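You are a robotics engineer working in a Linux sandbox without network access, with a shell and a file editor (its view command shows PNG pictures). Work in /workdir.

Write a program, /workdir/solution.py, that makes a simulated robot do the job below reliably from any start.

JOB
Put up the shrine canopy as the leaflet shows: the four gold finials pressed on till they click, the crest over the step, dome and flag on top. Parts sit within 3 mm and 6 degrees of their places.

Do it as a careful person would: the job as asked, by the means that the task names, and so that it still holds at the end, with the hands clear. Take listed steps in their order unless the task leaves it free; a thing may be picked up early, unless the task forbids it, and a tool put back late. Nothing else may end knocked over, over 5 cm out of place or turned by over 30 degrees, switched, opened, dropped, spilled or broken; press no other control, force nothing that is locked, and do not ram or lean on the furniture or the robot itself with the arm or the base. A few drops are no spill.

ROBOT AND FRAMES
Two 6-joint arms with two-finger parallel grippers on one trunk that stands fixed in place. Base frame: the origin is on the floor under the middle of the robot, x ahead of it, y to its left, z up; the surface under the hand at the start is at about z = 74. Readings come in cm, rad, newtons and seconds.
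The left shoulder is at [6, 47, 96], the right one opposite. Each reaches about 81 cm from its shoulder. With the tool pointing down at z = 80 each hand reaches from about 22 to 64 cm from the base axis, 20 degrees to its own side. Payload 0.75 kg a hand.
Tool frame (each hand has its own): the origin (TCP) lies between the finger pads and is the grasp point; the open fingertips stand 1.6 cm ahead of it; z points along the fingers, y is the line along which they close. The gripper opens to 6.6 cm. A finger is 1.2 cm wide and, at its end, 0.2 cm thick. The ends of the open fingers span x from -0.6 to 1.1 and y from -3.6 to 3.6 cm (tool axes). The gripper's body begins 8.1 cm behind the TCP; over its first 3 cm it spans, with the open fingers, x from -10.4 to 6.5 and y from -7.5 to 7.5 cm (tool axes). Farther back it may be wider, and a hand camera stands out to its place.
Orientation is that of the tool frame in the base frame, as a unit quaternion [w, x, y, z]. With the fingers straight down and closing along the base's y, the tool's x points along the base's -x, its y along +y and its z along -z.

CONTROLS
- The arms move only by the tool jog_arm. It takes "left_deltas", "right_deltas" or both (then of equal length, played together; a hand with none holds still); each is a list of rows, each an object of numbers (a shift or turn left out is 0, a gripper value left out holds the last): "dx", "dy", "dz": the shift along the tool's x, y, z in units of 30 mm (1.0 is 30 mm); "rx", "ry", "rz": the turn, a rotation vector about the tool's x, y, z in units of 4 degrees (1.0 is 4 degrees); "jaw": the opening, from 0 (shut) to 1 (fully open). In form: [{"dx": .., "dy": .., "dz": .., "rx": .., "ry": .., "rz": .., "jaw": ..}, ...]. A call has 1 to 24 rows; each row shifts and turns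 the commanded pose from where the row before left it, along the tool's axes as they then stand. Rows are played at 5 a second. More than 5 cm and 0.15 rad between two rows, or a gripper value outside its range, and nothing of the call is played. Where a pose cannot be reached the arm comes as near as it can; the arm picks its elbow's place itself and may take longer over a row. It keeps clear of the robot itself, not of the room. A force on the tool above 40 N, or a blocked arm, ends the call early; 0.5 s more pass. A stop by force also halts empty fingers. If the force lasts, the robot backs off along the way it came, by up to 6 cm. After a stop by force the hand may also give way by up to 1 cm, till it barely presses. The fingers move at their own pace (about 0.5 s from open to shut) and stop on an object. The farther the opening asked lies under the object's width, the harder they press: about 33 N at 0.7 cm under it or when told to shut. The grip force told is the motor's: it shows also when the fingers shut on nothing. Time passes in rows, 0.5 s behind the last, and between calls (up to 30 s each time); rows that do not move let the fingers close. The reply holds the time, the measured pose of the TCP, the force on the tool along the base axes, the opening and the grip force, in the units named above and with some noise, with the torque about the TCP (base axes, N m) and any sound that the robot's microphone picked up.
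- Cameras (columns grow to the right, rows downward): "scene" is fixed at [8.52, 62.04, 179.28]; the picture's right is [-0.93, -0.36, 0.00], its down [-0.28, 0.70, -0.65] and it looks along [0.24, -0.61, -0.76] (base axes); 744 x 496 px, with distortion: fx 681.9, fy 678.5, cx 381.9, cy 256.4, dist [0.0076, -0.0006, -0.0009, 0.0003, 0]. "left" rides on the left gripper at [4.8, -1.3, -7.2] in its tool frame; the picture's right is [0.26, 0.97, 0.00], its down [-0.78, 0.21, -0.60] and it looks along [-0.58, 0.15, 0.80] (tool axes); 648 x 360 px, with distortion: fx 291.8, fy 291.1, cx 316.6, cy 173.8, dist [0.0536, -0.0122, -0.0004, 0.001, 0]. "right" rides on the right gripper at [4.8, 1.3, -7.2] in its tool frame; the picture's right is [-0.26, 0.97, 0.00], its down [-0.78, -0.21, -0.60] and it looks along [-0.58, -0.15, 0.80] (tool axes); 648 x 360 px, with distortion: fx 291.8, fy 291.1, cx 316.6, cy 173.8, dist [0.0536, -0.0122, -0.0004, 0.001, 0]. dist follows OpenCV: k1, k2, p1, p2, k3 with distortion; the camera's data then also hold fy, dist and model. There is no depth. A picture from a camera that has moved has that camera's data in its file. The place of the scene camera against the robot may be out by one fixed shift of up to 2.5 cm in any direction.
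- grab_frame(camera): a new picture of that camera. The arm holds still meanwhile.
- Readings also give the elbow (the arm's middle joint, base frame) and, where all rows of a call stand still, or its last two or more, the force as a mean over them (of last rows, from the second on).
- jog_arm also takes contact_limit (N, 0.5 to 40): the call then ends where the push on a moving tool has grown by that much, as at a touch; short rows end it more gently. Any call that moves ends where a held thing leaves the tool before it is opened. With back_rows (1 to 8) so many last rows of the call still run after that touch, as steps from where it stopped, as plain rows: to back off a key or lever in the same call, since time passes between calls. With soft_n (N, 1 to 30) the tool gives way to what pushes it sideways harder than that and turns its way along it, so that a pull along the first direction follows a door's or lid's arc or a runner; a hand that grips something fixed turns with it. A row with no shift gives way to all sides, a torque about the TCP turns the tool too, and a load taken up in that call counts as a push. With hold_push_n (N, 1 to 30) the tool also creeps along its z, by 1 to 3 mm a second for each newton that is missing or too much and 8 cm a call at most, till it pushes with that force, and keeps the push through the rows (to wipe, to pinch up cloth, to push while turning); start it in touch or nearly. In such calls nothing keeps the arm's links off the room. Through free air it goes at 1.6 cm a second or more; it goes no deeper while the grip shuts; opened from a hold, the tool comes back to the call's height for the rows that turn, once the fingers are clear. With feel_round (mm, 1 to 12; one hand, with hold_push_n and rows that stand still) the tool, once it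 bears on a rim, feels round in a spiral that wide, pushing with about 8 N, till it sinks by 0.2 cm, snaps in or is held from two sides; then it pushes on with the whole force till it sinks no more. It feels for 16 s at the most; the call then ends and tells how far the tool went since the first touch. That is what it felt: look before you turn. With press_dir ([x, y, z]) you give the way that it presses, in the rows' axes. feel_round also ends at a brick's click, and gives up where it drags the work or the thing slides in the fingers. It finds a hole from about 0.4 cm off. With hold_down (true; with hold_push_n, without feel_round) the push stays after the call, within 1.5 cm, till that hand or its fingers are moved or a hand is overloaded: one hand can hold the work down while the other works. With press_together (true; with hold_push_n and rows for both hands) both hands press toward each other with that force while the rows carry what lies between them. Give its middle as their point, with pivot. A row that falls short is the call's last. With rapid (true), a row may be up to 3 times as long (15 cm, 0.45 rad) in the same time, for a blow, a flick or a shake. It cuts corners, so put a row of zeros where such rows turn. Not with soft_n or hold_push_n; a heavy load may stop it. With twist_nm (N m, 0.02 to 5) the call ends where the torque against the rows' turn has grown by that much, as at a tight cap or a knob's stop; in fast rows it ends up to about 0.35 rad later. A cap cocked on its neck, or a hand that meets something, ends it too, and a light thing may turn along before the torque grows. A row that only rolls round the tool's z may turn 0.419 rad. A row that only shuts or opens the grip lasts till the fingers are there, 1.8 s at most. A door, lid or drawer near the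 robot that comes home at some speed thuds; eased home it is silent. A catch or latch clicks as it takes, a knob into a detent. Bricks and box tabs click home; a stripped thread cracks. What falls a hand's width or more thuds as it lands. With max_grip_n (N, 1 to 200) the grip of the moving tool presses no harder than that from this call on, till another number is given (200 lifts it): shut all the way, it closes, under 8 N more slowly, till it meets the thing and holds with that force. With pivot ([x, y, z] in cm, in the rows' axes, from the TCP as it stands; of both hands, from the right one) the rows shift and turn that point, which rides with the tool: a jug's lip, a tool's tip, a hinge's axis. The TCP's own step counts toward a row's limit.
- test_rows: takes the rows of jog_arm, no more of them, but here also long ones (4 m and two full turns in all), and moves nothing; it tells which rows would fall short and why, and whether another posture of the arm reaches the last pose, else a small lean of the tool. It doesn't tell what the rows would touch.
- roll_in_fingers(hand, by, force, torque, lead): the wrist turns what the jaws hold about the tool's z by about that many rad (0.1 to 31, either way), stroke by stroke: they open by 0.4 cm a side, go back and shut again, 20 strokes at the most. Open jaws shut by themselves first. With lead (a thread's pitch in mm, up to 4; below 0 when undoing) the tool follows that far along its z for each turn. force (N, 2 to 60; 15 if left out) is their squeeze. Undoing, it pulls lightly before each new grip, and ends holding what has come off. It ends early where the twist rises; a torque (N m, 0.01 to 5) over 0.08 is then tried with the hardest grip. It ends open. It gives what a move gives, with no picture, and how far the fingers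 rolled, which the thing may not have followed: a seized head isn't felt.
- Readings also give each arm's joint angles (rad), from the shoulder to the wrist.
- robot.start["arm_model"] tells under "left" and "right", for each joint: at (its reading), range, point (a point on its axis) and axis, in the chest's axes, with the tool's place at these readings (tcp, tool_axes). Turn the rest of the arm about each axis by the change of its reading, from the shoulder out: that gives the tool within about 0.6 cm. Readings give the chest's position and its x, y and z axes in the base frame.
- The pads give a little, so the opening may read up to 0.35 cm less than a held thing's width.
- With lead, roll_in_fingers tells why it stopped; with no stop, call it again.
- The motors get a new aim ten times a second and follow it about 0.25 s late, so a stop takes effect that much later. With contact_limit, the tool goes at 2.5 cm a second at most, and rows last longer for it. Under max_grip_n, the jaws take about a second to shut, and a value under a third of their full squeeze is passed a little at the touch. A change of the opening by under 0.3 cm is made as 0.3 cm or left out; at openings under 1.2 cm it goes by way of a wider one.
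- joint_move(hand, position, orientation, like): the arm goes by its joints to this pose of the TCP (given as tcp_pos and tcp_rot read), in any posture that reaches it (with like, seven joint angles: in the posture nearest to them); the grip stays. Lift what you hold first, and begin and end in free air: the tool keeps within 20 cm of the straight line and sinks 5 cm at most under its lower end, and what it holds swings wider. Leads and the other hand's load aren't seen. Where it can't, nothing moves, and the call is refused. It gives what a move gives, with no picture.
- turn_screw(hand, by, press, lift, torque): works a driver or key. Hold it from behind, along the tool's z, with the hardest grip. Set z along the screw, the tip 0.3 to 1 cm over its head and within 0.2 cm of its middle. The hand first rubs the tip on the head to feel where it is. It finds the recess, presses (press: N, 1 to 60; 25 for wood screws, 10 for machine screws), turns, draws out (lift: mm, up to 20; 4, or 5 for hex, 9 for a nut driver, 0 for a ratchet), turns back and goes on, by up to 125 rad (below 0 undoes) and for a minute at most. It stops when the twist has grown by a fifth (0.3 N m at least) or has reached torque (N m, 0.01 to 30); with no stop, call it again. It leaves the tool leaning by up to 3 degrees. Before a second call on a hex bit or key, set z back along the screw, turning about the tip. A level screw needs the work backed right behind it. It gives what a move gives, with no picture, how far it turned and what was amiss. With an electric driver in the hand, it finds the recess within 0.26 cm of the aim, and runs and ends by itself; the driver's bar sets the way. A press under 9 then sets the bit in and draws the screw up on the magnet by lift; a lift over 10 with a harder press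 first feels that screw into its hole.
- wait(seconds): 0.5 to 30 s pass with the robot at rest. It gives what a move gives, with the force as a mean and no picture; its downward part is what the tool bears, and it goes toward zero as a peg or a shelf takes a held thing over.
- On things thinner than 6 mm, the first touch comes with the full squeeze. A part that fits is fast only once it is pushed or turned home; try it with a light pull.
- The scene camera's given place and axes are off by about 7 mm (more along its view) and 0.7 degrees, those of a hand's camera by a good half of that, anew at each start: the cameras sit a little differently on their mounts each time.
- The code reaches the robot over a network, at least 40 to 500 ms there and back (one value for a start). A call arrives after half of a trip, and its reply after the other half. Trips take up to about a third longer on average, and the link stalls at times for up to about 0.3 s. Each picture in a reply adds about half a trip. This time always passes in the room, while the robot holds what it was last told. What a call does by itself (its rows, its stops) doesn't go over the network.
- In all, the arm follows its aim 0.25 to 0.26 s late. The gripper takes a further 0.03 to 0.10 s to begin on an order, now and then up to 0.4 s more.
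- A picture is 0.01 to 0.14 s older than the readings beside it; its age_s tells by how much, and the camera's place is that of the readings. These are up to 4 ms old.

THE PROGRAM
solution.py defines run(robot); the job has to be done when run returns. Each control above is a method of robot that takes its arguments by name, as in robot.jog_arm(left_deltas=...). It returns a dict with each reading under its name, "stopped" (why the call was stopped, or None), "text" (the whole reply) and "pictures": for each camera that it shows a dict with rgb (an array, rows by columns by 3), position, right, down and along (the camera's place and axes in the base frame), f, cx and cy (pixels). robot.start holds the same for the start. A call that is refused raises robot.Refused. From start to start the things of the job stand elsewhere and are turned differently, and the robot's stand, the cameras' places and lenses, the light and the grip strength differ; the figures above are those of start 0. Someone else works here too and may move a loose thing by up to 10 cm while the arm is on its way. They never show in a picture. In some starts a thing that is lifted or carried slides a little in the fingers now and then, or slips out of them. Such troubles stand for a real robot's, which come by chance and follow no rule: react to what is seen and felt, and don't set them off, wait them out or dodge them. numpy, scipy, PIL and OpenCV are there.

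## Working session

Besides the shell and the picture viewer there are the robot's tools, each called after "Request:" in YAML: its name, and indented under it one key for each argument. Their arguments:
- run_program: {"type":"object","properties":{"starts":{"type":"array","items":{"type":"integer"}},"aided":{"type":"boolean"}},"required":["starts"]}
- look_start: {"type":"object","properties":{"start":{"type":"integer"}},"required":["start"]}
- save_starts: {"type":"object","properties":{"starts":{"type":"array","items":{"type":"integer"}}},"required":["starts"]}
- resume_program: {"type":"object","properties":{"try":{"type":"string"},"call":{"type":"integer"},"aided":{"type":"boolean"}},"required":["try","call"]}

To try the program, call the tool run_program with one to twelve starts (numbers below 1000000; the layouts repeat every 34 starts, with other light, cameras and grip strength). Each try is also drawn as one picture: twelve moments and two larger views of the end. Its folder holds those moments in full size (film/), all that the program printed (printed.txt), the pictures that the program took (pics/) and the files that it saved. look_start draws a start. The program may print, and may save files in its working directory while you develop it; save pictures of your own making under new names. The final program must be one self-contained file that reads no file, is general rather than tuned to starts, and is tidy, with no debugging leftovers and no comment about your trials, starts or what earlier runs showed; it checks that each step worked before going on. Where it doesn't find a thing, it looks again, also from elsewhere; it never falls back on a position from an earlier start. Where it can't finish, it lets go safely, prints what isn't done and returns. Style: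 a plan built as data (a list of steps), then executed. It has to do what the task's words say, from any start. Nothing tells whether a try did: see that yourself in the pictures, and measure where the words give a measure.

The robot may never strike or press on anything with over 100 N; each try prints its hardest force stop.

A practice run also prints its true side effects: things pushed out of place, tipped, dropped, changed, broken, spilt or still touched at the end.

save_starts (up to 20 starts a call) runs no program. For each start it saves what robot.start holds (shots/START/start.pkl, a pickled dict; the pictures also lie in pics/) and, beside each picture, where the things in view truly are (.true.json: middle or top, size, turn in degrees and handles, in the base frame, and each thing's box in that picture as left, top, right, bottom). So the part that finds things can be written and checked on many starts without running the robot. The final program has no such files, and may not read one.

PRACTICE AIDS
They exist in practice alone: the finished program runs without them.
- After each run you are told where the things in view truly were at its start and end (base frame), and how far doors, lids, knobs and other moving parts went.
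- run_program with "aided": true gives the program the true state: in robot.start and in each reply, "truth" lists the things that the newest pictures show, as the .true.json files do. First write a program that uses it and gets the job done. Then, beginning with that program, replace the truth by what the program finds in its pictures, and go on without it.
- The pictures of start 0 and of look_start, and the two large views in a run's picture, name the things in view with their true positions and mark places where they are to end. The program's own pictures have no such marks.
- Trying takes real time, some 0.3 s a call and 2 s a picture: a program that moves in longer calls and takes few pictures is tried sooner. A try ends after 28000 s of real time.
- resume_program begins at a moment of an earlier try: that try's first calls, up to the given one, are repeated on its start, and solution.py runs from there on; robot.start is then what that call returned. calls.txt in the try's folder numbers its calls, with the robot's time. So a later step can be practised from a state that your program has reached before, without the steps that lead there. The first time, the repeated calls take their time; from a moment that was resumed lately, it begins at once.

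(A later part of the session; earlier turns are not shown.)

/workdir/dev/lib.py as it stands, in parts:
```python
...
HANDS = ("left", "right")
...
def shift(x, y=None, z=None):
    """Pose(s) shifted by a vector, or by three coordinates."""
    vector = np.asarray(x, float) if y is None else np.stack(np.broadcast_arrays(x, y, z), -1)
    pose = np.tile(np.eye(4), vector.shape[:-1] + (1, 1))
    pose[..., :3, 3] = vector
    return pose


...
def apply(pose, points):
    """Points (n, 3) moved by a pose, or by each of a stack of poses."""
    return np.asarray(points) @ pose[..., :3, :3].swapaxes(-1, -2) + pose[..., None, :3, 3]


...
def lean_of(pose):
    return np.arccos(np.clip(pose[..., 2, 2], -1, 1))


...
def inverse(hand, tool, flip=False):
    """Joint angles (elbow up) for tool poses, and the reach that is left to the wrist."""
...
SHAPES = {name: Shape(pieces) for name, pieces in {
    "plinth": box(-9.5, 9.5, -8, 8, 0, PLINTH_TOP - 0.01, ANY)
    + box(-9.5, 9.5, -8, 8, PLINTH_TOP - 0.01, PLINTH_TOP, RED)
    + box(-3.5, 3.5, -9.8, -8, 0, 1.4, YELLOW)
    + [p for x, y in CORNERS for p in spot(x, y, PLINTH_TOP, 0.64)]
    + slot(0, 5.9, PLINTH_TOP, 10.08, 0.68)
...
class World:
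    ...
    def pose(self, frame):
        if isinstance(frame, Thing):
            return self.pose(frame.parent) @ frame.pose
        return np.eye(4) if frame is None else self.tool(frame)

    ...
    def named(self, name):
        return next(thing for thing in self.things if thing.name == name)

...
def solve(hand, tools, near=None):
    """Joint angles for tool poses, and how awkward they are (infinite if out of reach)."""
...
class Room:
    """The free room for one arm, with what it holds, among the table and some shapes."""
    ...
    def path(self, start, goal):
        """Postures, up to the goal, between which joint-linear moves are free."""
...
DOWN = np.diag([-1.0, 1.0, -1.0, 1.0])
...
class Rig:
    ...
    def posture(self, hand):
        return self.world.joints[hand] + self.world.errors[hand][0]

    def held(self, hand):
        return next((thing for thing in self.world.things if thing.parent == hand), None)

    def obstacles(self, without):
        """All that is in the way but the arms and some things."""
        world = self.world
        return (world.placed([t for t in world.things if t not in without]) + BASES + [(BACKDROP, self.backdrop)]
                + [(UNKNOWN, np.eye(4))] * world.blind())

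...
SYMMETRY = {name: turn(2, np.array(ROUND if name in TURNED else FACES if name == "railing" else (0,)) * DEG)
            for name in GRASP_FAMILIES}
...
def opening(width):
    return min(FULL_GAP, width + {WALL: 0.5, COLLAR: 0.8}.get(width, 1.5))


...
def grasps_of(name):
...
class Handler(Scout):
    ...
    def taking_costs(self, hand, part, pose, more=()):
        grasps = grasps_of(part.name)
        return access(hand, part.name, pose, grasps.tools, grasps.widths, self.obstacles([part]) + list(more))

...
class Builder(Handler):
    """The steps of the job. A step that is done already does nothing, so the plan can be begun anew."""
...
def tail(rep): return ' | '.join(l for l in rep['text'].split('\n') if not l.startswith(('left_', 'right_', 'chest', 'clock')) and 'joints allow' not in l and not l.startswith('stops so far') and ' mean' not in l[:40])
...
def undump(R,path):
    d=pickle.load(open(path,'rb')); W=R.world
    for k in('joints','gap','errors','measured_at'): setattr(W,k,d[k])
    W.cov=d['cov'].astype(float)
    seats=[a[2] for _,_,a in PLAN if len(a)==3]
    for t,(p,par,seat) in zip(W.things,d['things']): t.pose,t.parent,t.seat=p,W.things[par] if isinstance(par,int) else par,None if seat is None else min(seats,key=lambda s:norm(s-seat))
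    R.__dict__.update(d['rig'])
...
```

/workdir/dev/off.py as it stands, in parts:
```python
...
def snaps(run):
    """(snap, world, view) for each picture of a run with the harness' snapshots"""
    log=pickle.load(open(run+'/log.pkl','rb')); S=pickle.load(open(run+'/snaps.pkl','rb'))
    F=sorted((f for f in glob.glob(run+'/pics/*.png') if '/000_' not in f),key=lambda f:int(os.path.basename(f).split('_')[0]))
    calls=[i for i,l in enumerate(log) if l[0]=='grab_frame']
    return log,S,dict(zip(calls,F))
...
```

Request:
run_program:
  starts: [1,2,3,4,5,7,8,10]
  aided: true

```text
start 1: the program ran to its end; ended at 1056 s after 998 calls; force stops 0; side effects: none; picture: runs/027_start1/film.png
truly, at the start (base frame, cm): canopy plinth middle [55.8, -10.7, 75.4], turned -65.0 degrees; pillar middle [55.9, 31.0, 82.4], turned -89.0 degrees; pillar middle [56.0, 25.4, 82.4], turned -89.0 degrees; pillar middle [56.1, 19.8, 82.4], turned -89.0 degrees; pillar middle [56.2, 14.2, 82.4], turned -89.0 degrees; back screen middle [63.1, 22.7, 80.7], turned -89.0 degrees; side railing middle [48.5, 28.5, 77.2], turned -89.0 degrees; side railing middle [48.6, 16.5, 77.2], turned -89.0 degrees; canopy roof middle [58.9, -38.8, 77.7], turned -84.0 degrees; dome middle [43.7, -32.3, 77.9], turned -84.0 degrees; saffron flag middle [33.1, -31.3, 74.5], turned -99.0 degrees; crest middle [45.2, -46.8, 77.6], turned -84.0 degrees; gold finial middle [41.4, 30.8, 77.7], turned -89.0 degrees; gold finial middle [41.5, 25.2, 77.7], turned -89.0 degrees; gold finial middle [41.6, 19.6, 77.7], turned -89.0 degrees; gold finial middle [41.7, 14.0, 77.7], turned -89.0 degrees
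truly, at the end (base frame, cm): canopy plinth middle [40.8, -0.6, 75.4], turned -91.0 degrees; pillar middle [35.7, -7.9, 83.2], turned -121.0 degrees; pillar middle [47.5, -8.1, 83.2], turned -135.0 degrees; back screen middle [47.5, -0.8, 81.5], turned -91.0 degrees; side railing middle [41.6, -8.0, 78.0], turned 179.0 degrees; canopy roof middle [41.7, -0.7, 90.7], turned -91.0 degrees; dome middle [41.7, -0.6, 94.3], turned -55.0 degrees; saffron flag middle [41.6, -2.0, 99.4], turned -91.0 degrees; crest middle [35.0, -0.6, 91.6], turned -91.0 degrees; gold finial middle [47.5, -8.1, 91.7], turned 30.0 degrees; gold finial middle [47.7, 6.7, 91.7], turned -61.0 degrees; gold finial middle [35.7, -8.0, 91.7], turned -48.0 degrees; gold finial middle [35.9, 6.9, 91.7], turned 59.0 degrees; roof board middle [54.0, -39.3, 75.0], turned -84.0 degrees
draw the plinth within reach: an arm fell short of its aim
roof: the roof has moved
The shrine canopy is up.

start 2: the program ran to its end; ended at 1419 s after 1067 calls; force stops 0; side effects: none; picture: runs/027_start2/film.png
truly, at the start (base frame, cm): canopy plinth middle [50.5, -2.8, 75.4], turned -93.0 degrees; pillar middle [56.8, 34.5, 82.4], turned -93.0 degrees; pillar middle [56.5, 28.9, 82.4], turned -93.0 degrees; pillar middle [56.3, 23.3, 82.4], turned -93.0 degrees; pillar middle [56.1, 17.7, 82.4], turned -93.0 degrees; back screen middle [63.4, 25.8, 80.7], turned -93.0 degrees; side railing middle [49.2, 32.4, 77.2], turned -93.0 degrees; side railing middle [48.7, 20.4, 77.2], turned -93.0 degrees; canopy roof middle [58.4, -33.2, 77.7], turned -98.0 degrees; dome middle [31.9, -24.7, 76.5], turned -171.0 degrees; saffron flag middle [34.3, -11.2, 74.4], turned -55.0 degrees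; crest middle [43.1, -37.6, 77.6], turned -98.0 degrees; gold finial middle [42.3, 35.1, 77.7], turned -93.0 degrees; gold finial middle [42.1, 29.5, 77.7], turned -93.0 degrees; gold finial middle [41.8, 23.9, 77.7], turned -93.0 degrees; gold finial middle [41.6, 18.3, 77.7], turned -93.0 degrees
truly, at the end (base frame, cm): canopy plinth middle [40.9, 0.9, 75.4], turned -88.0 degrees; pillar middle [47.4, 8.4, 83.2], turned -119.0 degrees; pillar middle [36.0, -6.7, 83.2], turned -132.0 degrees; pillar middle [35.6, 8.0, 83.2], turned -134.0 degrees; pillar middle [47.8, -6.4, 83.2], turned -134.0 degrees; back screen middle [47.7, 1.0, 81.5], turned -89.0 degrees; side railing middle [41.9, -6.5, 78.0], turned 1.0 degrees; canopy roof middle [41.7, 0.8, 90.7], turned -88.0 degrees; dome middle [41.7, 0.7, 94.3], turned -176.0 degrees; saffron flag middle [61.7, -8.4, 74.4], turned 35.0 degrees; crest middle [34.8, 0.5, 91.6], turned -88.0 degrees; gold finial middle [35.6, 8.0, 91.7], turned -148.0 degrees; gold finial middle [47.8, -6.4, 91.7], turned 2.0 degrees; gold finial middle [47.4, 8.4, 91.7], turned -73.0 degrees; gold finial middle [36.0, -6.7, 91.7], turned -43.0 degrees; roof board middle [53.3, -32.5, 75.0], turned -99.0 degrees
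left railing: the railing does not sit in its place
left railing: the railing is not where it was
flag: stopped in row 2 (right hand): the held thing left the tool; the commanded pose is now the measured one
flag: no hand can reach the flag
flag: no hand can reach the flag
flag: no hand can reach the flag
flag: no hand can reach the flag
flag: no hand can reach the flag
Not done: flag, look the shrine over

start 3: the program ran to its end; ended at 1196 s after 947 calls; force stops 0; side effects: none; picture: runs/027_start3/film.png
truly, at the start (base frame, cm): canopy plinth middle [56.3, -21.6, 75.4], turned -80.0 degrees; pillar middle [55.7, 17.9, 82.4], turned -87.0 degrees; pillar middle [56.0, 12.3, 82.4], turned -87.0 degrees; pillar middle [56.3, 6.7, 82.4], turned -87.0 degrees; pillar middle [56.6, 1.1, 82.4], turned -87.0 degrees; back screen middle [63.2, 9.8, 80.7], turned -87.0 degrees; side railing middle [48.4, 15.1, 77.2], turned -87.0 degrees; side railing middle [49.0, 3.1, 77.2], turned -87.0 degrees; canopy roof middle [57.6, -49.0, 77.7], turned -90.0 degrees; dome middle [35.0, -44.7, 77.1], turned -135.0 degrees; saffron flag middle [39.7, -12.7, 74.4], turned 99.0 degrees; crest middle [43.1, -55.7, 77.6], turned -90.0 degrees; gold finial middle [41.3, 17.1, 77.7], turned -87.0 degrees; gold finial middle [41.6, 11.5, 77.7], turned -87.0 degrees; gold finial middle [41.9, 5.9, 77.7], turned -87.0 degrees; gold finial middle [42.1, 0.3, 77.7], turned -87.0 degrees
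truly, at the end (base frame, cm): canopy plinth middle [40.4, -14.9, 75.4], turned -91.0 degrees; pillar middle [35.3, -22.1, 83.2], turned 165.0 degrees; pillar middle [47.1, -22.3, 83.2], turned -32.0 degrees; back screen middle [47.2, -14.9, 81.5], turned -91.0 degrees; side railing middle [41.2, -22.3, 78.0], turned 179.0 degrees; canopy roof middle [41.4, -14.8, 90.7], turned -91.0 degrees; dome middle [41.3, -14.8, 94.3], turned -100.0 degrees; saffron flag middle [41.2, -16.2, 99.4], turned -91.0 degrees; crest middle [34.6, -14.6, 91.6], turned -91.0 degrees; gold finial middle [47.4, -7.6, 91.7], turned 163.0 degrees; gold finial middle [35.4, -22.1, 91.7], turned 119.0 degrees; gold finial middle [47.1, -22.3, 91.7], turned -76.0 degrees; roof board middle [52.5, -49.0, 75.0], turned -90.0 degrees
The shrine canopy is up.

start 4: the program ran to its end; ended at 1283 s after 1000 calls; force stops 0; side effects: none; picture: runs/027_start4/film.png
truly, at the start (base frame, cm): canopy plinth middle [55.7, -0.9, 75.4], turned -102.0 degrees; pillar middle [54.2, 36.3, 82.4], turned -77.0 degrees; pillar middle [55.4, 30.8, 82.4], turned -77.0 degrees; pillar middle [56.6, 25.4, 82.4], turned -77.0 degrees; pillar middle [57.8, 19.9, 82.4], turned -77.0 degrees; back screen middle [62.8, 29.6, 80.7], turned -77.0 degrees; side railing middle [47.4, 32.3, 77.2], turned -77.0 degrees; side railing middle [50.0, 20.6, 77.2], turned -77.0 degrees; canopy roof middle [55.9, -33.6, 77.7], turned -95.0 degrees; dome middle [38.8, -7.0, 77.1], turned -20.0 degrees; saffron flag middle [71.5, -16.0, 74.4], turned 82.0 degrees; crest middle [41.0, -39.0, 77.6], turned -95.0 degrees; gold finial middle [40.0, 33.2, 77.7], turned -77.0 degrees; gold finial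 middle [41.2, 27.7, 77.7], turned -77.0 degrees; gold finial middle [42.5, 22.2, 77.7], turned -77.0 degrees; gold finial middle [43.7, 16.8, 77.7], turned -77.0 degrees
truly, at the end (base frame, cm): canopy plinth middle [39.9, 0.3, 75.4], turned -89.0 degrees; pillar middle [46.5, 7.8, 83.2], turned -118.0 degrees; pillar middle [34.7, 7.6, 83.2], turned -119.0 degrees; pillar middle [46.8, -7.0, 83.2], turned -153.0 degrees; back screen middle [46.7, 0.4, 81.5], turned -89.0 degrees; side railing middle [40.6, 7.8, 78.0], turned 1.0 degrees; side railing middle [40.9, -7.0, 78.0], turned 1.0 degrees; canopy roof middle [40.7, 0.3, 90.7], turned -89.0 degrees; dome middle [40.6, 0.2, 94.3], turned -40.0 degrees; saffron flag middle [40.5, -1.1, 99.4], turned -91.0 degrees; crest middle [33.8, 0.1, 91.6], turned -89.0 degrees; gold finial middle [46.8, -7.0, 91.7], turned 32.0 degrees; gold finial middle [35.0, -7.2, 91.7], turned -44.0 degrees; roof board middle [50.7, -33.2, 75.0], turned -95.0 degrees
back right finial: the roof is not where it was
The shrine canopy is up.

start 5: the program ran to its end; ended at 1122 s after 962 calls; force stops 0; side effects: none; picture: runs/027_start5/film.png
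truly, at the start (base frame, cm): canopy plinth middle [46.1, -14.8, 75.4], turned -76.0 degrees; pillar middle [47.5, 23.7, 82.4], turned -88.0 degrees; pillar middle [47.7, 18.1, 82.4], turned -88.0 degrees; pillar middle [47.9, 12.5, 82.4], turned -88.0 degrees; pillar middle [48.1, 6.9, 82.4], turned -88.0 degrees; back screen middle [54.8, 15.6, 80.7], turned -88.0 degrees; side railing middle [40.1, 21.1, 77.2], turned -88.0 degrees; side railing middle [40.5, 9.1, 77.2], turned -88.0 degrees; canopy roof middle [49.2, -43.6, 77.7], turned -84.0 degrees; dome middle [28.8, -15.7, 77.1], turned 20.0 degrees; saffron flag middle [28.2, -49.0, 74.4], turned 50.0 degrees; crest middle [35.5, -51.8, 77.6], turned -84.0 degrees; gold finial middle [33.0, 23.2, 77.7], turned -88.0 degrees; gold finial middle [33.2, 17.6, 77.7], turned -88.0 degrees; gold finial middle [33.4, 12.0, 77.7], turned -88.0 degrees; gold finial middle [33.6, 6.4, 77.7], turned -88.0 degrees
truly, at the end (base frame, cm): canopy plinth middle [32.2, -9.1, 75.4], turned -91.0 degrees; pillar middle [27.1, -16.5, 83.2], turned 146.0 degrees; pillar middle [38.9, -16.7, 83.2], turned -31.0 degrees; back screen middle [39.1, -9.2, 81.5], turned -91.0 degrees; side railing middle [33.0, -16.5, 78.0], turned 179.0 degrees; canopy roof middle [33.1, -9.2, 90.7], turned -91.0 degrees; dome middle [33.0, -9.2, 94.3], turned 35.0 degrees; saffron flag middle [31.9, -10.0, 99.4], turned -146.0 degrees; crest middle [26.2, -9.1, 91.6], turned -91.0 degrees; gold finial middle [27.1, -16.5, 91.7], turned -121.0 degrees; gold finial middle [39.1, -1.9, 91.7], turned -61.0 degrees; gold finial middle [38.9, -16.7, 91.7], turned -76.0 degrees; gold finial middle [27.3, -1.7, 91.7], turned -89.0 degrees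; roof board middle [44.2, -44.2, 75.0], turned -84.0 degrees
The shrine canopy is up.

start 7: the program ran to its end; ended at 1674 s after 1240 calls; force stops 0; side effects: none; picture: runs/027_start7/film.png
truly, at the start (base frame, cm): canopy plinth middle [54.5, -20.3, 75.4], turned -91.0 degrees; pillar middle [56.6, 12.8, 82.4], turned -89.0 degrees; pillar middle [56.7, 7.2, 82.4], turned -89.0 degrees; pillar middle [56.8, 1.6, 82.4], turned -89.0 degrees; pillar middle [56.9, -4.0, 82.4], turned -89.0 degrees; back screen middle [63.8, 4.6, 80.7], turned -89.0 degrees; side railing middle [49.2, 10.3, 77.2], turned -89.0 degrees; side railing middle [49.4, -1.7, 77.2], turned -89.0 degrees; canopy roof middle [57.7, -53.0, 77.7], turned -85.0 degrees; dome middle [39.8, -24.3, 77.1], turned 150.0 degrees; saffron flag middle [36.8, -61.8, 74.4], turned -40.0 degrees; crest middle [43.8, -60.9, 77.6], turned -85.0 degrees; gold finial middle [42.1, 12.6, 77.7], turned -89.0 degrees; gold finial middle [42.2, 7.0, 77.7], turned -89.0 degrees; gold finial middle [42.3, 1.4, 77.7], turned -89.0 degrees; gold finial middle [42.4, -4.2, 77.7], turned -89.0 degrees
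truly, at the end (base frame, cm): canopy plinth middle [40.8, -19.6, 75.4], turned -91.0 degrees; pillar middle [35.8, -12.0, 83.2], turned -121.0 degrees; pillar middle [35.6, -26.9, 83.2], turned -75.0 degrees; pillar middle [47.6, -12.3, 83.2], turned -16.0 degrees; pillar middle [47.4, -27.1, 83.2], turned -75.0 degrees; back screen middle [47.6, -19.7, 81.5], turned -91.0 degrees; side railing middle [41.5, -27.0, 78.0], turned 179.0 degrees; side railing middle [41.8, -12.2, 78.0], turned 179.0 degrees; canopy roof middle [41.6, -19.6, 90.7], turned -91.0 degrees; dome middle [41.5, -19.5, 94.3], turned 156.0 degrees; saffron flag middle [41.4, -20.9, 99.5], turned -92.0 degrees; crest middle [34.8, -19.3, 91.6], turned -91.0 degrees; gold finial middle [35.8, -12.0, 91.7], turned -3.0 degrees; gold finial middle [47.6, -12.3, 91.7], turned -94.0 degrees; gold finial middle [47.4, -27.1, 91.7], turned -105.0 degrees; gold finial middle [35.6, -26.9, 91.7], turned -119.0 degrees
front right finial: stopped in row 2 (right hand): the held thing left the tool; the commanded pose is now the measured one
back left finial: the finial is not where it was
front left finial: the finial is not where it was
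The shrine canopy is up.

start 8: the program ran to its end; ended at 1394 s after 1058 calls; force stops 0; side effects: none; picture: runs/027_start8/film.png
truly, at the start (base frame, cm): canopy plinth middle [56.0, -8.6, 75.4], turned -88.0 degrees; pillar middle [56.6, 26.7, 82.4], turned -96.0 degrees; pillar middle [56.1, 21.1, 82.4], turned -96.0 degrees; pillar middle [55.5, 15.6, 82.4], turned -96.0 degrees; pillar middle [54.9, 10.0, 82.4], turned -96.0 degrees; back screen middle [62.7, 17.7, 80.7], turned -96.0 degrees; side railing middle [48.9, 25.1, 77.2], turned -96.0 degrees; side railing middle [47.7, 13.1, 77.2], turned -96.0 degrees; canopy roof middle [55.8, -37.9, 77.7], turned -93.0 degrees; dome middle [35.7, -7.8, 77.1], turned -102.0 degrees; saffron flag middle [39.6, -19.6, 74.4], turned 109.0 degrees; crest middle [41.1, -43.9, 77.6], turned -93.0 degrees; gold finial middle [42.2, 28.2, 77.7], turned -96.0 degrees; gold finial middle [41.6, 22.6, 77.7], turned -96.0 degrees; gold finial middle [41.1, 17.0, 77.7], turned -96.0 degrees; gold finial middle [40.5, 11.4, 77.7], turned -96.0 degrees
truly, at the end (base frame, cm): canopy plinth middle [39.7, -4.4, 75.4], turned -90.0 degrees; pillar middle [46.5, 3.0, 83.2], turned -105.0 degrees; pillar middle [34.7, -11.8, 83.2], turned -134.0 degrees; pillar middle [34.7, 3.0, 83.2], turned -123.0 degrees; pillar middle [46.4, -11.8, 83.2], turned -154.0 degrees; back screen middle [46.5, -4.5, 81.5], turned -91.0 degrees; side railing middle [40.6, 3.0, 78.0], turned 0.0 degrees; side railing middle [40.6, -11.8, 78.0], turned 179.0 degrees; canopy roof middle [40.5, -4.4, 90.7], turned -90.0 degrees; dome middle [41.8, -29.3, 77.9], turned -127.0 degrees; saffron flag middle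 [43.7, -60.0, 74.4], turned -19.0 degrees; crest middle [41.1, -43.9, 77.6], turned -93.0 degrees; gold finial middle [41.2, 39.3, 75.7], turned 168.0 degrees; gold finial middle [41.6, 22.6, 77.7], turned -96.0 degrees; gold finial middle [41.1, 17.0, 77.7], turned -96.0 degrees; gold finial middle [40.5, 11.4, 77.7], turned -96.0 degrees
back right finial: the finial has shifted in the fingers
back right finial: the finial has shifted in the fingers
back right finial: the finial has shifted in the fingers
back right finial: found no grasp in which the finial can be seated
back right finial: found no grasp in which the finial can be seated
back right finial: the finial has shifted in the fingers
Not done: back right finial, front right finial, back left finial, front left finial, crest, dome, flag, look the shrine over

start 10: the program ran to its end; ended at 1841 s after 1463 calls; force stops 0; side effects: none; picture: runs/027_start10/film.png
truly, at the start (base frame, cm): canopy plinth middle [57.5, 1.5, 75.4], turned -102.0 degrees; pillar middle [61.1, 40.4, 82.4], turned -87.0 degrees; pillar middle [61.4, 34.8, 82.4], turned -87.0 degrees; pillar middle [61.7, 29.2, 82.4], turned -87.0 degrees; pillar middle [61.9, 23.6, 82.4], turned -87.0 degrees; back screen middle [68.5, 32.3, 80.7], turned -87.0 degrees; side railing middle [53.8, 37.6, 77.2], turned -87.0 degrees; side railing middle [54.3, 25.6, 77.2], turned -87.0 degrees; canopy roof middle [62.0, -26.5, 77.7], turned -90.0 degrees; dome middle [43.1, -49.2, 77.1], turned -109.0 degrees; saffron flag middle [42.6, 0.5, 74.4], turned -22.0 degrees; crest middle [47.5, -33.1, 77.6], turned -90.0 degrees; gold finial middle [46.7, 39.7, 77.7], turned -87.0 degrees; gold finial middle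 [46.9, 34.1, 77.7], turned -87.0 degrees; gold finial middle [47.2, 28.5, 77.7], turned -87.0 degrees; gold finial middle [47.4, 22.9, 77.7], turned -87.0 degrees
truly, at the end (base frame, cm): canopy plinth middle [45.4, 0.6, 75.4], turned -88.0 degrees; pillar middle [52.0, 8.2, 83.2], turned -113.0 degrees; pillar middle [40.7, -7.0, 83.2], turned -133.0 degrees; pillar middle [40.2, 7.8, 83.2], turned -118.0 degrees; back screen middle [52.2, 0.8, 81.5], turned -88.0 degrees; side railing middle [46.1, 8.0, 78.0], turned 2.0 degrees; side railing middle [46.6, -6.8, 78.0], turned 2.0 degrees; canopy roof middle [46.4, 0.6, 90.7], turned -88.0 degrees; dome middle [46.4, 0.6, 94.3], turned 39.0 degrees; saffron flag middle [46.5, -0.8, 99.4], turned -86.0 degrees; crest middle [39.6, 0.3, 91.6], turned -88.0 degrees; gold finial middle [40.2, 7.8, 91.7], turned -134.0 degrees; gold finial middle [52.5, -6.6, 91.7], turned 58.0 degrees; gold finial middle [40.7, -7.0, 91.7], turned -13.0 degrees; gold finial middle [52.0, 8.2, 91.7], turned -118.0 degrees
back screen: the screen does not sit in its place
back right finial: stopped in row 4 (left hand): the held thing left the tool; the commanded pose is now the measured one
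back right finial: the finial is nowhere to be seen
crest: the crest sticks
crest: the crest has shifted in the fingers
crest: the crest has shifted in the fingers
The shrine canopy is up.
```

```bash
cd /workdir; python3 dev/sum.py 027
```

```text
## 027_start1 998 END t 1056.0 cpu 147 bad,flagyaw ([], 0.0)
     89 TEXT jog_arm right hand out of reach, approached as far as the arm can: row 1 (row 1: the arm can't take that pose from this posture; short by 0.0 cm and 0.052 rad) @ draw the plinth within reach
     89 an arm fell short of its aim | draw_plinth draw grip jaws call @ draw the plinth within reach
    503 the roof has moved | fetch take pick reach_for @ roof
## 027_start10 1463 END t 1841.3 cpu 202 bad,flagyaw ([], 2.0)
    224 the screen does not sit in its place | fit bring @ back screen
    736 TEXT jog_arm stopped in row 4 (left hand): the held thing left the tool; the commanded pose is now the measured one @ back right finial
    736 stopped in row 4 (left hand): the held thing left the tool; the commanded pose is now the measured one | run press push relax play call @ back right finial
    852 the finial is nowhere to be seen | recover find @ back right finial
   1101 the crest sticks | run lower @ crest
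   1113 the crest has shifted in the fingers | run approach @ crest
## 027_start2 1067 END t 1419.1 cpu 151 bad,flagyaw (['crest[ 0.2 -0.2  0. ]', 'flag[  8.7  19.6 -25. ]'], 123.0)
    266 the railing does not sit in its place | fit bring @ left railing
    270 the railing is not where it was | fetch take pick reach_for insist @ left railing
   1048 TEXT jog_arm stopped in row 2 (right hand): the held thing left the tool; the commanded pose is now the measured one @ flag
   1048 stopped in row 2 (right hand): the held thing left the tool; the commanded pose is now the measured one | fetch hand_over grip jaws call @ flag
   1049 TEXT jog_arm heard: thud @ flag
   1064 no hand can reach the flag | fetch take pull_nearer @ flag
## 027_start3 947 END t 1196.4 cpu 136 bad,flagyaw ([], 0.0)
## 027_start4 1000 END t 1282.5 cpu 159 bad,flagyaw (['flag[ 0.1 -0.3  0. ]'], -2.0)
    601 the roof is not where it was | run approach measure insist @ back right finial
## 027_start5 962 END t 1121.9 cpu 147 bad,flagyaw (['flag[-0.4 -1.2  0. ]'], -55.0)
## 027_start7 1240 END t 1673.4 cpu 203 bad,flagyaw (['flag[-0.1 -0.3  0.1]'], -1.0)
    752 TEXT jog_arm stopped in row 2 (right hand): the held thing left the tool; the commanded pose is now the measured one @ front right finial
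    752 stopped in row 2 (right hand): the held thing left the tool; the commanded pose is now the measured one | run press jaws call @ front right finial
    867 the finial is not where it was | run enter measure insist @ back left finial
## 027_start8 1058 END t 1394.2 cpu 162 bad,flagyaw (['finial[ -8.4   5.8 -14. ]', 'finial[ -8.4  -6.  -14. ]', 'finial[-23.2   5.8 -14. ]', 'finial[-23.2  -6.  -14. ]', 'crest?', 'dome[ 24.9   1.2 -16.4]', 'flag[ 54.2   3.1 -25. ]'], 71.0)
    714 the finial has shifted in the fingers | run approach @ back right finial
    880 found no grasp in which the finial can be seated | fetch @ back right finial
   1033 the finial has shifted in the fingers | run approach @ back right finial
```

```bash
cd /workdir && sed -n '/== flag/,$p' runs/027_start5/log.txt | cut -c1-220; echo; sed -n '/== back right finial/,$p' runs/027_start8/log.txt | cut -c1-200 | head -50
```

```text
 895 == flag t 1040.9 cpu 139
 895 flag right 106 cost 6.9 90.0 [-0.   -1.15  0.65]
 911 REFUSED joint_move it found no way there; nothing moved
 922    tip [0.17 0.23 2.16] rot [ 1.09 -0.39  3.26] [-0.3, -7.3, 2.4] 27/46 43/49 0/8 56/65
 925    tip [0.1  0.06 1.1 ] rot [-0.08 -0.21 -0.17] [0.0, -11.2, 1.0] 22/46 45/51 14/24 41/49
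 929    tip [-0.08 -0.01 -0.36] rot [ 0.03 -0.42  0.01] [-0.3, -6.9, 3.5] 10/32 46/51 12/41 26/34
 932    tip [-0.08  0.01 -0.98] rot [ 0.66 -0.17  0.15] [0.9, 2.5, 7.5] 13/25 45/47 11/45 23/32
 935    tip [-0.08  0.02 -0.98] rot [1.51 0.08 0.54] [-0.8, 3.9, 10.8] 12/26 40/42 7/45 24/31
 938    tip [-0.09  0.01 -0.98] rot [1.87 0.42 0.93] [-0.1, 3.6, 16.1] 11/24 35/39 13/46 22/32
 941    tip [-0.06  0.04 -0.98] rot [2.66 0.52 1.01] [-0.2, 0.0, 22.8] 9/23 42/44 14/47 23/33
 946    seated [ 0.03 -0.01 -0.01 -0.74  0.71  0.43] 32/51 33/50 [([31.9, -10.0, 99.4], 0)]
 946 == look the shrine over t 1097.0 cpu 145
 960    final crest [ 0.04 -0.04 -0.03 -0.53  0.07  0.31]
 960    final flag [ 0.02  0.   -0.04 -0.66  0.79 -0.2 ]
 962 END t 1121.9 cpu 147

 685 == back right finial t 888.0 cpu 109
 685 finial left 329 cost 4.2 45.0 [-0.13  0.48  1.84]
 704 REFUSED joint_move it found no way there; nothing moved
 706 REFUSED joint_move it found no way there; nothing moved
 714    tip [ 0.07 -0.54  1.98] rot [-2.61 -0.7  -0.3 ] [-0.5, 2.4, 2.1] 18/24 3/20 4/8 67/94
 714 !! TROUBLE the finial has shifted in the fingers | fit bring run approach
 714    spots 723 155 [0.56 0.57 0.65 0.73 0.83]
 714    spot costs [4.16 4.23 4.47 4.62 4.83 4.9  5.5  6.33]
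 731    confirm finial [True, True]
 731 finial left 346 cost 4.0 45.0 [-0.25  0.43  1.84]
 754    tip [-0.31  0.21  1.64] rot [ 5.52  3.7  -0.63] [-4.8, 10.5, 0.5] 22/26 15/15 2/3 23/25
 754 !! TROUBLE the finial has shifted in the fingers | fit bring run approach
 758 REFUSED joint_move it found no way there; nothing moved
 759 REFUSED joint_move it found no way there; nothing moved
 760 REFUSED joint_move it found no way there; nothing moved
 764 REFUSED joint_move it found no way there; nothing moved
 772    tip [ 0.18 -0.55  2.17] rot [-12.08  -5.92   0.1 ] [12.7, -15.3, -1.4] 19/25 25/31 0/1 83/91
 772 !! TROUBLE the finial has shifted in the fingers | fit bring run approach
 772    spots 731 95 [0.78 0.81 0.84 0.91 0.97]
 772    spot costs [4.41 4.45 4.55 4.64 4.85 5.01 5.5  5.75]
 775 REFUSED joint_move it found no way there; nothing moved
 793    confirm finial [True, True]
 793 finial left 380 cost 4.0 45.0 [-0.43  0.25  1.84]
 807    spots 710 97 [0.7  0.82 0.88 0.92 0.99]
 807    spot costs [4.33 4.55 4.73 4.83 5.01 5.14 5.64 6.56]
 821    confirm finial [True, True]
 821 finial left 380 cost 4.0 45.0 [-0.43  0.25  1.84]
 833    spots 744 99 [0.6  0.63 0.69 0.72 0.81]
 833    spot costs [4.22 4.42 4.53 4.64 4.83 4.99 6.11 6.68]
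 846    confirm finial [True, True]
 846 finial left 6 cost 4.1 45.0 [-0.49  0.    1.84]
 856    spots 771 115 [0.7  0.75 0.78 0.86 0.91]
 856    spot costs [4.32 4.4  4.49 4.87 5.01 5.24 5.65 6.03]
 869    confirm finial [True, True]
 869 finial left 40 cost 4.0 45.0 [-0.43 -0.25  1.84]
 880 !! TROUBLE found no grasp in which the finial can be seated | fit bring fetch
 880    spots 738 89 [0.63 0.67 0.71 0.74 0.88]
 880    spot costs [4.34 4.45 4.5  4.67 4.82 5.05 5.75 6.51]
 893    confirm finial [True, True]
 893 finial left 397 cost 4.1 45.0 [-0.48  0.13  1.84]
 904    spots 748 103 [0.62 0.64 0.71 0.76 0.8 ]
 904    spot costs [4.25 4.28 4.29 4.45 4.58 5.06 5.58 6.22]
 915    confirm finial [True, True]
 915 finial left 6 cost 4.2 45.0 [-0.49  0.    1.84]
 928    spots 756 117 [0.67 0.74 0.82 0.88 0.93]
 928    spot costs [4.3  4.71 4.84 4.92 5.05 5.28 5.84 6.66]
 941    confirm finial [True, True]
 941 finial left 6 cost 4.0 45.0 [-0.49  0.    1.84]
 951    spots 708 90 [0.61 0.66 0.72 0.79 0.87]
 951    spot costs [4.25 4.3  4.49 4.7  4.96 5.44 6.27 6.68]
```

```bash
cd /workdir && cat > dev/st.py <<'EOF'
"""load(run, file) -> a Builder in the state of a dump"""
import sys; sys.path.insert(0,'/workdir/dev')
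from off import *
import lib
def load(run,f):
    run=glob.glob('/workdir/runs/'+run+'*')[0]; log=pickle.load(open(run+'/log.pkl','rb'))
    class R: start=log[0][2]
    B=Builder(R); undump(B,run+'/'+f+'.pkl'); return B,B.world,log
def truth_at(log,call,name):
    for n,k,rep in log[call::-1]:
        T=[t for t in rep.get('truth') or [] if name in t['name']]
        if T: return [(t['centre'],t['tilt'],t['yaw']) for t in T]
EOF
python3 - <<'EOF'
import sys; sys.path.insert(0,'/workdir/dev')
from st import *
B,W,log=load('027_start8','trouble_714')
p=B.held('left'); print(p.pose, B.width, B.posture('left'), W.errors['left'][0]*57.3)
goal=W.pose(W.named('roof'))@shift(7.4,5.9,1); print(goal[:3,3])
at=goal@SYMMETRY['finial']@inv(p.pose)
j,c=solve('left',at); k=np.argsort(c)[:5]; print(j[k],c[k],inverse('left',at[k])[1])
for near in (at@shift(0,0,-5),shift(0,0,3)@at):
    jj,a=solve('left',near,j); print(jj[k],a[k])
print(Room('left',B.obstacles([p]),opening(2.1)).at(j[k]))
g=grasps_of('finial'); 
for h in HANDS:
    c=B.taking_costs(h,p,goal); print(h,[ (int(np.degrees(lean_of(g.tools[i]@DOWN)).round()),round(c[g.kinds==g.kinds[i]].min(),1)) for i in np.unique(g.kinds,return_index=True)[1]])
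for c in range(700,715):
    n,k,rep=log[c]; print(c,n,np.array(k.get('like',[])), rep.get('left_joint angles'), rep.get('refused'))
EOF
```

```text
[[ 0.2  -0.76  0.62 -0.98]
 [-0.97 -0.26 -0.01 -0.05]
 [ 0.17 -0.6  -0.78  1.89]
 [ 0.    0.    0.    1.  ]] {'left': 1.93, 'right': 5.15} [ 1.02  1.    0.48 -0.18  0.96 -2.88] [ 1.14  0.69 -0.84 -1.93 -0.35  2.08]
[ 46.03 -12.3   90.09]
[[0.82 1.22 0.2  0.64 1.99 1.26]
 [0.8  1.22 0.2  0.68 1.85 1.46]
 [0.8  1.21 0.2  0.68 1.69 1.67]
 [0.8  1.2  0.2  0.64 1.53 1.88]
 [0.83 1.19 0.2  0.56 1.38 2.12]] [inf inf inf inf inf] [-16.92 -13.82 -10.53  -7.26  -4.25]
[[0.78 1.18 0.2  0.65 2.05 1.26]
 [0.76 1.17 0.2  0.68 1.91 1.46]
 [0.75 1.15 0.2  0.69 1.76 1.67]
 [0.76 1.14 0.2  0.65 1.61 1.88]
 [0.78 1.13 0.2  0.57 1.46 2.12]] [inf inf inf inf inf]
[[0.82 1.18 0.2  0.65 2.02 1.28]
 [0.8  1.18 0.2  0.68 1.88 1.49]
 [0.8  1.17 0.2  0.68 1.72 1.7 ]
 [0.8  1.16 0.2  0.64 1.57 1.91]
 [0.83 1.15 0.2  0.56 1.42 2.14]] [inf inf inf inf inf]
[-1.   -1.76 -1.44 -1.58 -1.2 ]
left [(0, np.float64(inf)), (15, np.float64(inf)), (15, np.float64(inf)), (30, np.float64(inf)), (30, np.float64(inf)), (45, np.float64(5.8)), (45, np.float64(2.8)), (60, np.float64(inf)), (60, np.float64(inf)), (75, np.float64(inf)), (75, np.float64(inf)), (90, np.float64(inf)), (90, np.float64(inf)), (105, np.float64(inf)), (105, np.float64(inf)), (120, np.float64(inf)), (120, np.float64(inf))]
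right [(0, np.float64(0.6)), (15, np.float64(0.7)), (15, np.float64(0.8)), (30, np.float64(1.0)), (30, np.float64(1.2)), (45, np.float64(1.7)), (45, np.float64(1.6)), (60, np.float64(2.3)), (60, np.float64(2.2)), (75, np.float64(2.8)), (75, np.float64(3.5)), (90, np.float64(9.5)), (90, np.float64(9.3)), (105, np.float64(inf)), (105, np.float64(inf)), (120, np.float64(inf)), (120, np.float64(inf))]
700 jog_arm [] [0.304, 0.885, 0.0, 1.206, 0.367, 1.758, 0.365] None
701 grab_frame [] None None
702 joint_move [ 0.33  0.74  0.    1.    0.29  1.56 -0.33] [0.33, 0.782, 0.0, 1.011, 0.284, 1.564, -0.323] None
703 joint_move [ 0.35  0.63  0.    0.8   0.21  1.36 -1.02] [0.351, 0.689, 0.0, 0.801, 0.206, 1.37, -1.016] None
704 joint_move [ 1.    0.97  0.    0.49 -0.15  0.97 -2.91] None it found no way there; nothing moved
705 joint_move [ 0.68  0.8   0.    0.64  0.03  1.16 -1.97] [0.672, 0.846, 0.0, 0.648, 0.03, 1.166, -1.965] None
706 joint_move [ 1.    0.97  0.    0.49 -0.15  0.97 -2.91] None it found no way there; nothing moved
707 joint_move [ 0.84  0.89  0.    0.56 -0.06  1.07 -2.44] [0.838, 0.897, 0.0, 0.574, -0.058, 1.075, -2.431] None
708 joint_move [ 1.    0.97  0.    0.49 -0.15  0.97 -2.91] [1.0, 0.983, 0.0, 0.492, -0.145, 0.976, -2.906] None
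709 wait [] [1.0, 0.984, 0.0, 0.492, -0.145, 0.972, -2.913] None
710 grab_frame [] None None
711 joint_move [ 0.48  0.34  0.    1.17  0.26  1.42 -1.72] [1.0, 0.984, 0.0, 0.494, -0.147, 0.97, -2.913] None
712 wait [] [1.0, 0.984, 0.0, 0.494, -0.147, 0.97, -2.913] None
713 grab_frame [] None None
714 grab_frame [] None None
```

```bash
cd /workdir && cat dev/last.py; python3 - <<'EOF'
import sys; sys.path.insert(0,'/workdir/dev')
from st import *
log=pickle.load(open('runs/027_start5/log.pkl','rb'))
for c in range(895,947):
    n,k,rep=log[c]
    if n=='grab_frame': print(c,k['camera'],[(t['centre'],t['tilt'],t['yaw']) for t in rep.get('truth') or [] if 'flag' in t['name']])
    elif any('jaw' in r for v in k.values() if isinstance(v,list) for r in v if isinstance(r,dict)): print(c,'jaw',rep['right_finger_gap'],rep['left_finger_gap'])
EOF
```

```text
"""last.py run [calls or negative indexes...]: overlays of pictures of a run"""
import sys; sys.path.insert(0,'/workdir/dev')
from off import *
run=glob.glob('/workdir/runs/'+sys.argv[1]+'*')[0]
log,S,F=snaps(run); ims=[]; sc=float(os.environ.get('SC',1.5))
for k in map(int,sys.argv[2:]):
    s=S[k] if k<0 else min(S,key=lambda s:abs(s['call']-k))
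    W,v=restore_snap(log,s,F); ims.append(overlay(W,v,sc=sc,robot=bool(os.environ.get('ROBOT')),things=[t for t in W.things if not t.lost],title=str(s['call'])+v.hand))
sheet(ims,int(os.environ.get('COLS',2)))
895 left [([28.2, -49.0, 74.4], 96, 50.0)]
900 jaw 2.07 3.53
904 right [([28.2, -49.0, 74.4], 96, 50.0)]
906 right [([28.2, -49.0, 74.4], 96, 50.0)]
908 jaw 1.16 3.53
910 right [([28.1, -49.1, 77.8], 94, 49.0)]
917 right [([33.1, -10.8, 103.1], 2, -87.0)]
921 right [([33.1, -10.7, 103.1], 2, -87.0)]
922 left [([33.1, -10.7, 103.1], 2, -87.0)]
924 right [([33.0, -10.7, 101.9], 1, -91.0)]
925 left [([33.0, -10.7, 102.0], 1, -91.0)]
928 right [([32.9, -10.5, 100.5], 1, -91.0)]
929 left [([32.9, -10.5, 100.5], 1, -91.0)]
931 right [([32.9, -10.5, 99.9], 2, -91.0)]
932 left [([32.9, -10.5, 99.9], 2, -91.0)]
934 right [([32.9, -10.5, 99.9], 3, -91.0)]
935 left [([32.9, -10.5, 99.9], 3, -91.0)]
937 right [([32.9, -10.5, 99.9], 3, -90.0)]
938 left [([32.9, -10.5, 99.9], 3, -90.0)]
940 right [([32.9, -10.5, 99.9], 4, -90.0)]
941 left [([32.9, -10.5, 99.9], 4, -90.0)]
943 jaw 2.66 3.53
945 right [([31.9, -10.0, 99.4], 0, -146.0)]
946 left [([31.9, -10.0, 99.4], 0, -146.0)]
```

```bash
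cd /workdir && python3 - <<'EOF'
import sys; sys.path.insert(0,'/workdir/dev')
from st import *
for r in sorted(glob.glob('runs/027*')):
    log=pickle.load(open(r+'/log.pkl','rb')); T=[rep['truth'] for _,_,rep in log if rep.get('truth')][-1]
    print(r[-7:],' '.join('%s%d'%(t['name'].split()[-1][:3],t['tilt']) for t in T if 'tilt' in t))
print([t for t in T if 'flag' in t['name'] or 'dome' in t['name']])
EOF
for s in 1 3 4 7 10; do sed -n '/== flag/,$p' runs/027_start$s/log.txt | grep -v REFUSED | cut -c1-150 | grep -v "END\|==" | tail -9; echo; done
```

```text
_start1 pli0 pil0 pil0 pil0 pil0 scr0 rai0 rai0 roo0 dom0 fla0 cre0 fin0 fin0 fin0 fin0
start10 pli0 pil0 pil0 pil0 pil0 scr0 rai0 rai0 roo0 dom0 fla0 cre0 fin0 fin0 fin0 fin0
_start2 pli0 pil0 pil0 pil0 pil0 scr0 rai0 rai0 roo0 dom0 fla96 cre0 fin0 fin0 fin0 fin0
_start3 pli0 pil0 pil0 pil0 pil0 scr0 rai0 rai0 roo0 dom0 fla0 cre0 fin0 fin0 fin0 fin0
_start4 pli0 pil0 pil0 pil0 pil0 scr0 rai0 rai0 roo0 dom0 fla0 cre0 fin0 fin0 fin0 fin0
_start5 pli0 pil0 pil0 pil0 pil0 scr0 rai0 rai0 roo0 dom0 fla0 cre0 fin0 fin0 fin0 fin0
_start7 pli0 pil0 pil0 pil0 pil0 scr0 rai0 rai0 roo0 dom0 fla0 cre0 fin0 fin0 fin0 fin0
_start8 pli0 pil0 pil0 pil0 pil0 scr0 rai0 rai0 roo0 dom0 fla96 fin0 fin0 fin0 fin0 boa0
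[{'name': 'dome', 'centre': [41.8, -29.3, 77.9], 'size': [5.5, 5.5, 6.2], 'yaw': -127.0, 'tilt': 0, 'foot_top_z': [74.8, 81.0]}, {'name': 'saffron flag', 'centre': [43.7, -60.0, 74.4], 'size': [4.0, 1.3, 6.9], 'yaw': -19.0, 'tilt': 96, 'foot_top_z': [73.2, 75.6]}]
 962    tip [-0.09  0.01  0.88] rot [ 0.05  0.34 -0.2 ] [15.4, -13.1, 3.9] 40/46 59/65 0/0 74/88
 966    tip [-0.04 -0.21 -0.03] rot [ 0.22  0.46 -0.88] [13.7, -13.1, 2.9] 36/45 43/55 0/0 64/79
 970    tip [-0.07 -0.04  1.09] rot [ 0.08  0.06 -0.19] [14.8, -13.8, 4.1] 39/42 59/68 0/0 73/89
 976    tip [ 0.05 -0.06  0.12] rot [ 0.32 -0.32 -0.61] [9.6, -8.7, 3.2] 37/40 42/53 0/0 60/78
 979    tip [ 0.02 -0.02 -0.33] rot [ 0.55 -0.87 -1.16] [10.0, -9.3, 4.1] 41/43 37/51 1/2 61/77
 982    tip [-0.1   0.   -1.41] rot [ 0.3   0.4  -0.33] [2.9, -1.3, 5.3] 38/41 40/49 12/17 60/70
 986    seated [-0.04 -0.03 -0.06  0.18 -0.57 -0.81] 51/54 54/64 [([41.6, -2.0, 99.4], 0)]
 996    final crest [ 0.06  0.06 -0.01 -0.12  0.41  0.29]
 996    final flag [-0.05 -0.03 -0.05  0.18 -0.75 -0.74]

 909    tip [-0.08  0.07  1.07] rot [ 0.23 -0.78  0.05] [17.5, -20.2, 2.8] 40/47 30/35 0/0 57/75
 913    tip [ 0.11 -0.05 -0.12] rot [ 0.74 -2.89  0.15] [16.0, -19.0, 2.6] 43/44 25/31 0/0 53/59
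 916    tip [ 0.08 -0.05 -0.14] rot [ 1.03 -3.61  0.37] [15.1, -18.0, 3.0] 44/48 28/35 0/0 50/57
 920    tip [-0.14  0.07  0.89] rot [0.06 0.02 0.28] [-15.1, 19.7, -5.6] 42/45 34/40 0/0 57/66
 926    tip [-0.04 -0.07 -1.09] rot [-0.31  1.15  0.15] [7.3, -10.0, 3.8] 42/44 24/30 3/3 43/53
 929    tip [ 0.03 -0.08 -1.4 ] rot [ 0.02 -0.04  0.01] [16.6, -21.2, 2.2] 43/45 24/32 3/4 42/51
 933    seated [-0.   -0.06 -0.06 -0.21 -1.17  0.24] 60/62 31/36 [([41.2, -16.2, 99.4], 0)]
 945    final crest [-0.06  0.06 -0.04 -0.04  0.63  0.27]
 945    final flag [ 0.03 -0.03 -0.06  0.07 -1.52  0.64]

 920 flag right 715 cost 7.6 105.0 [0.   1.35 0.59]
 968    tip [0.28 0.09 0.13] rot [-1.24  1.5  -2.85] [12.1, -13.3, 3.8] 36/45 50/54 31/48 34/68
 971    tip [ 0.07 -0.03  1.1 ] rot [ 0.01 -0.1  -0.64] [16.3, -14.7, 5.8] 43/51 59/65 22/39 48/83
 977    tip [-0.01 -0.06 -0.59] rot [ 0.22 -0.3  -1.11] [16.8, -15.2, 4.8] 33/40 48/55 33/45 36/71
 980    tip [ 0.13 -0.   -0.84] rot [ 0.34 -0.16 -0.69] [4.2, -3.4, 4.5] 34/40 43/52 34/47 37/68
 983    tip [-0.02 -0.05 -1.41] rot [ 0.07  0.35 -0.51] [11.3, -10.9, 11.8] 26/33 37/47 39/50 35/68
 987    seated [ 0.01 -0.04 -0.01 -0.01 -1.66 -1.9 ] 56/61 42/67 [([40.5, -1.1, 99.4], 0)]
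 998    final crest [ 0.1  -0.06  0.03 -0.48  0.11 -0.05]
 998    final flag [ 0.03 -0.04 -0.02  0.04 -1.53 -1.83]

1202    tip [-0.09 -0.26  1.89] rot [0.4  3.64 0.16] [-0.4, 1.3, 3.4] 31/69 48/63 0/0 69/89
1205    tip [-0.09 -0.15  1.04] rot [-0.17  0.69  0.24] [-0.2, -0.7, -6.9] 35/69 49/63 22/22 62/85
1211    tip [-0.03 -0.07 -0.07] rot [2.7  1.44 0.28] [2.2, 1.5, 4.6] 29/60 42/59 26/28 66/86
1214    tip [-0.05 -0.02 -0.63] rot [2.55 1.26 0.1 ] [0.3, 0.6, 3.2] 26/55 38/55 30/33 59/84
1217    tip [ 0.02 -0.17 -1.24] rot [ 1.12 -4.64 -0.61] [-9.1, -2.2, 2.4] 22/34 30/44 22/43 17/78
1220    tip [-0.02 -0.02 -1.38] rot [ 0.98 -3.29 -0.66] [-10.5, -2.0, 5.0] 20/32 32/43 16/44 65/86
1224    seated [ 0.1  -0.03 -0.02 -0.29 -1.97 -0.45] 53/58 42/51 [([41.4, -20.9, 99.5], 0)]
1238    final crest [-0.07 -0.09 -0.02 -0.41  0.38  0.07]
1238    final flag [ 0.1  -0.02 -0.03 -0.29 -1.47 -0.56]

1379 flag right 543 cost 8.3 100.0 [0.   1.28 0.42]
1431    tip [-0.   -0.02 -0.02] rot [-1.52  2.09 -0.49] [9.1, -8.2, 1.1] 39/41 50/58 0/0 48/71
1434    tip [-0.04 -0.    1.02] rot [ 0.08 -0.1  -0.06] [14.7, -12.3, 2.5] 41/42 37/47 0/0 62/85
1439    tip [-0.07  0.05 -0.23] rot [ 0.42 -0.   -0.04] [15.1, -13.1, 3.2] 40/41 45/54 1/2 50/76
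1442    tip [-0.08  0.05 -0.46] rot [ 0.48 -0.02  0.14] [15.6, -11.8, 3.7] 39/40 44/55 4/4 50/76
1445    tip [ 0.05  0.06 -1.39] rot [ 0.49 -0.55 -0.02] [2.7, -2.0, 6.2] 41/42 40/52 12/13 45/69
1449    seated [-0.01  0.05 -0.01  0.28 -0.76 -0.17] 42/48 50/60 [([46.5, -0.8, 99.4], 0)]
1460    final crest [ 0.02  0.05 -0.03  0.04 -0.43  0.4 ]
1460    final flag [ 0.02  0.05 -0.02  0.31 -0.69  0.37]
```

```bash
cd /workdir && cat > dev/tr.py <<'EOF'
"""tr.py run name from to: model against truth for a thing"""
import sys; sys.path.insert(0,'/workdir/dev')
from st import *
run=glob.glob('/workdir/runs/'+sys.argv[1]+'*')[0]; name=sys.argv[2]; a,b=int(sys.argv[3]),int(sys.argv[4])
log,S,F=snaps(run); SS={s['call']:s for s in S}
for c in range(a,min(b+1,len(log))):
    n,k,rep=log[c]
    if c in SS:
        s=SS[c]; T=[t for t in rep.get('truth') or [] if name in t['name']]
        cs=SHAPES[name].corners; mid=(cs.min(0)+cs.max(0))/2
        M=[(apply(p,[mid])[0],p,seen) for nn,p,seen in s['things'] if nn==name]
        if len(sys.argv)>5: M=[M[int(sys.argv[5])]]
        m,p,seen=M[0]
        t=min(T,key=lambda t:norm(t['centre']-m)) if T else None
        print(c,'look',s['hand'][0],'model',m,int(round(57.3*lean_of(p))),seen,'true',t and (t['centre'],t['tilt'],t['yaw']))
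    elif 'refused' in rep: pass
    elif n!='wait':
        h=k.get('hand') or [x for x in HANDS if x+'_deltas' in k][0]
        rows=k.get(h+'_deltas',[]); jaw=[r['jaw'] for r in rows if 'jaw' in r]
        print(c,n[:5],h[0],'jaw%.2f'%(6.6*jaw[0]) if jaw else '',rep[h+'_tcp_pos'],rep[h+'_finger_gap'],rep[h+'_contact_force'],lib.tail(rep)[:60])
EOF
python3 dev/tr.py 027_start10 flag 1412 1434
```

```text
1412 jog_a l  [46.42, 8.8, 101.1] 2.08 [-12.3, 7.0, -1.8] 
1413 jog_a l  [46.41, 8.76, 101.11] 2.08 [-3.5, 4.1, 1.0] 
1414 jog_a l jaw0.00 [46.41, 8.74, 101.08] 0.34 [-4.8, 4.3, 1.0] 
1415 jog_a r jaw2.75 [47.5, 5.54, 101.58] 2.75 [7.2, 6.9, 3.0] 
1416 jog_a r  [45.76, 2.4, 105.01] 2.75 [10.6, 14.4, 2.4] 
1417 look r model [46.51  5.98 99.65] 81 (51, 66) true ([46.9, 6.1, 99.6], 82, -148.0)
1418 look l model [46.53  5.97 99.56] 82 (30, 35) true ([46.9, 6.1, 99.6], 82, -148.0)
1419 joint r  [44.76, -26.92, 108.63] 2.75 [10.3, 5.8, 4.1] 
1420 joint r  [26.91, -47.26, 108.16] 2.75 [7.5, 0.7, 4.3] 
1422 joint l  [46.35, 8.68, 105.96] 0.34 [-0.8, 0.7, -6.2] 
1424 joint l  [46.4, 4.53, 105.46] 0.34 [13.2, -8.8, 4.5] 
1425 joint l  [46.38, 0.55, 103.35] 0.34 [17.8, -16.6, 5.1] 
1427 look l model [ 46.12  -1.2  100.71] 2 (39, 41) true ([46.5, -1.0, 100.7], 4, -87.0)
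1428 joint r  [44.7, -6.45, 101.92] 2.75 [-12.2, -9.4, -3.3] 
1430 look l model [ 46.13  -1.13 100.78] 3 (39, 41) true ([46.5, -1.0, 100.7], 4, -87.0)
1431 look r model [ 46.13  -1.07 100.83] 2 (50, 58) true ([46.5, -1.0, 100.7], 4, -87.0)
1432 jog_a l  [46.22, 0.86, 104.45] 0.34 [14.7, -12.3, 2.5] 
1433 look l model [ 46.06  -0.93 101.91] 0 (41, 42) true ([46.4, -0.9, 101.8], 1, -86.0)
1434 look r model [ 46.06  -0.92 101.93] 0 (37, 47) true ([46.4, -0.8, 101.8], 1, -86.0)
```

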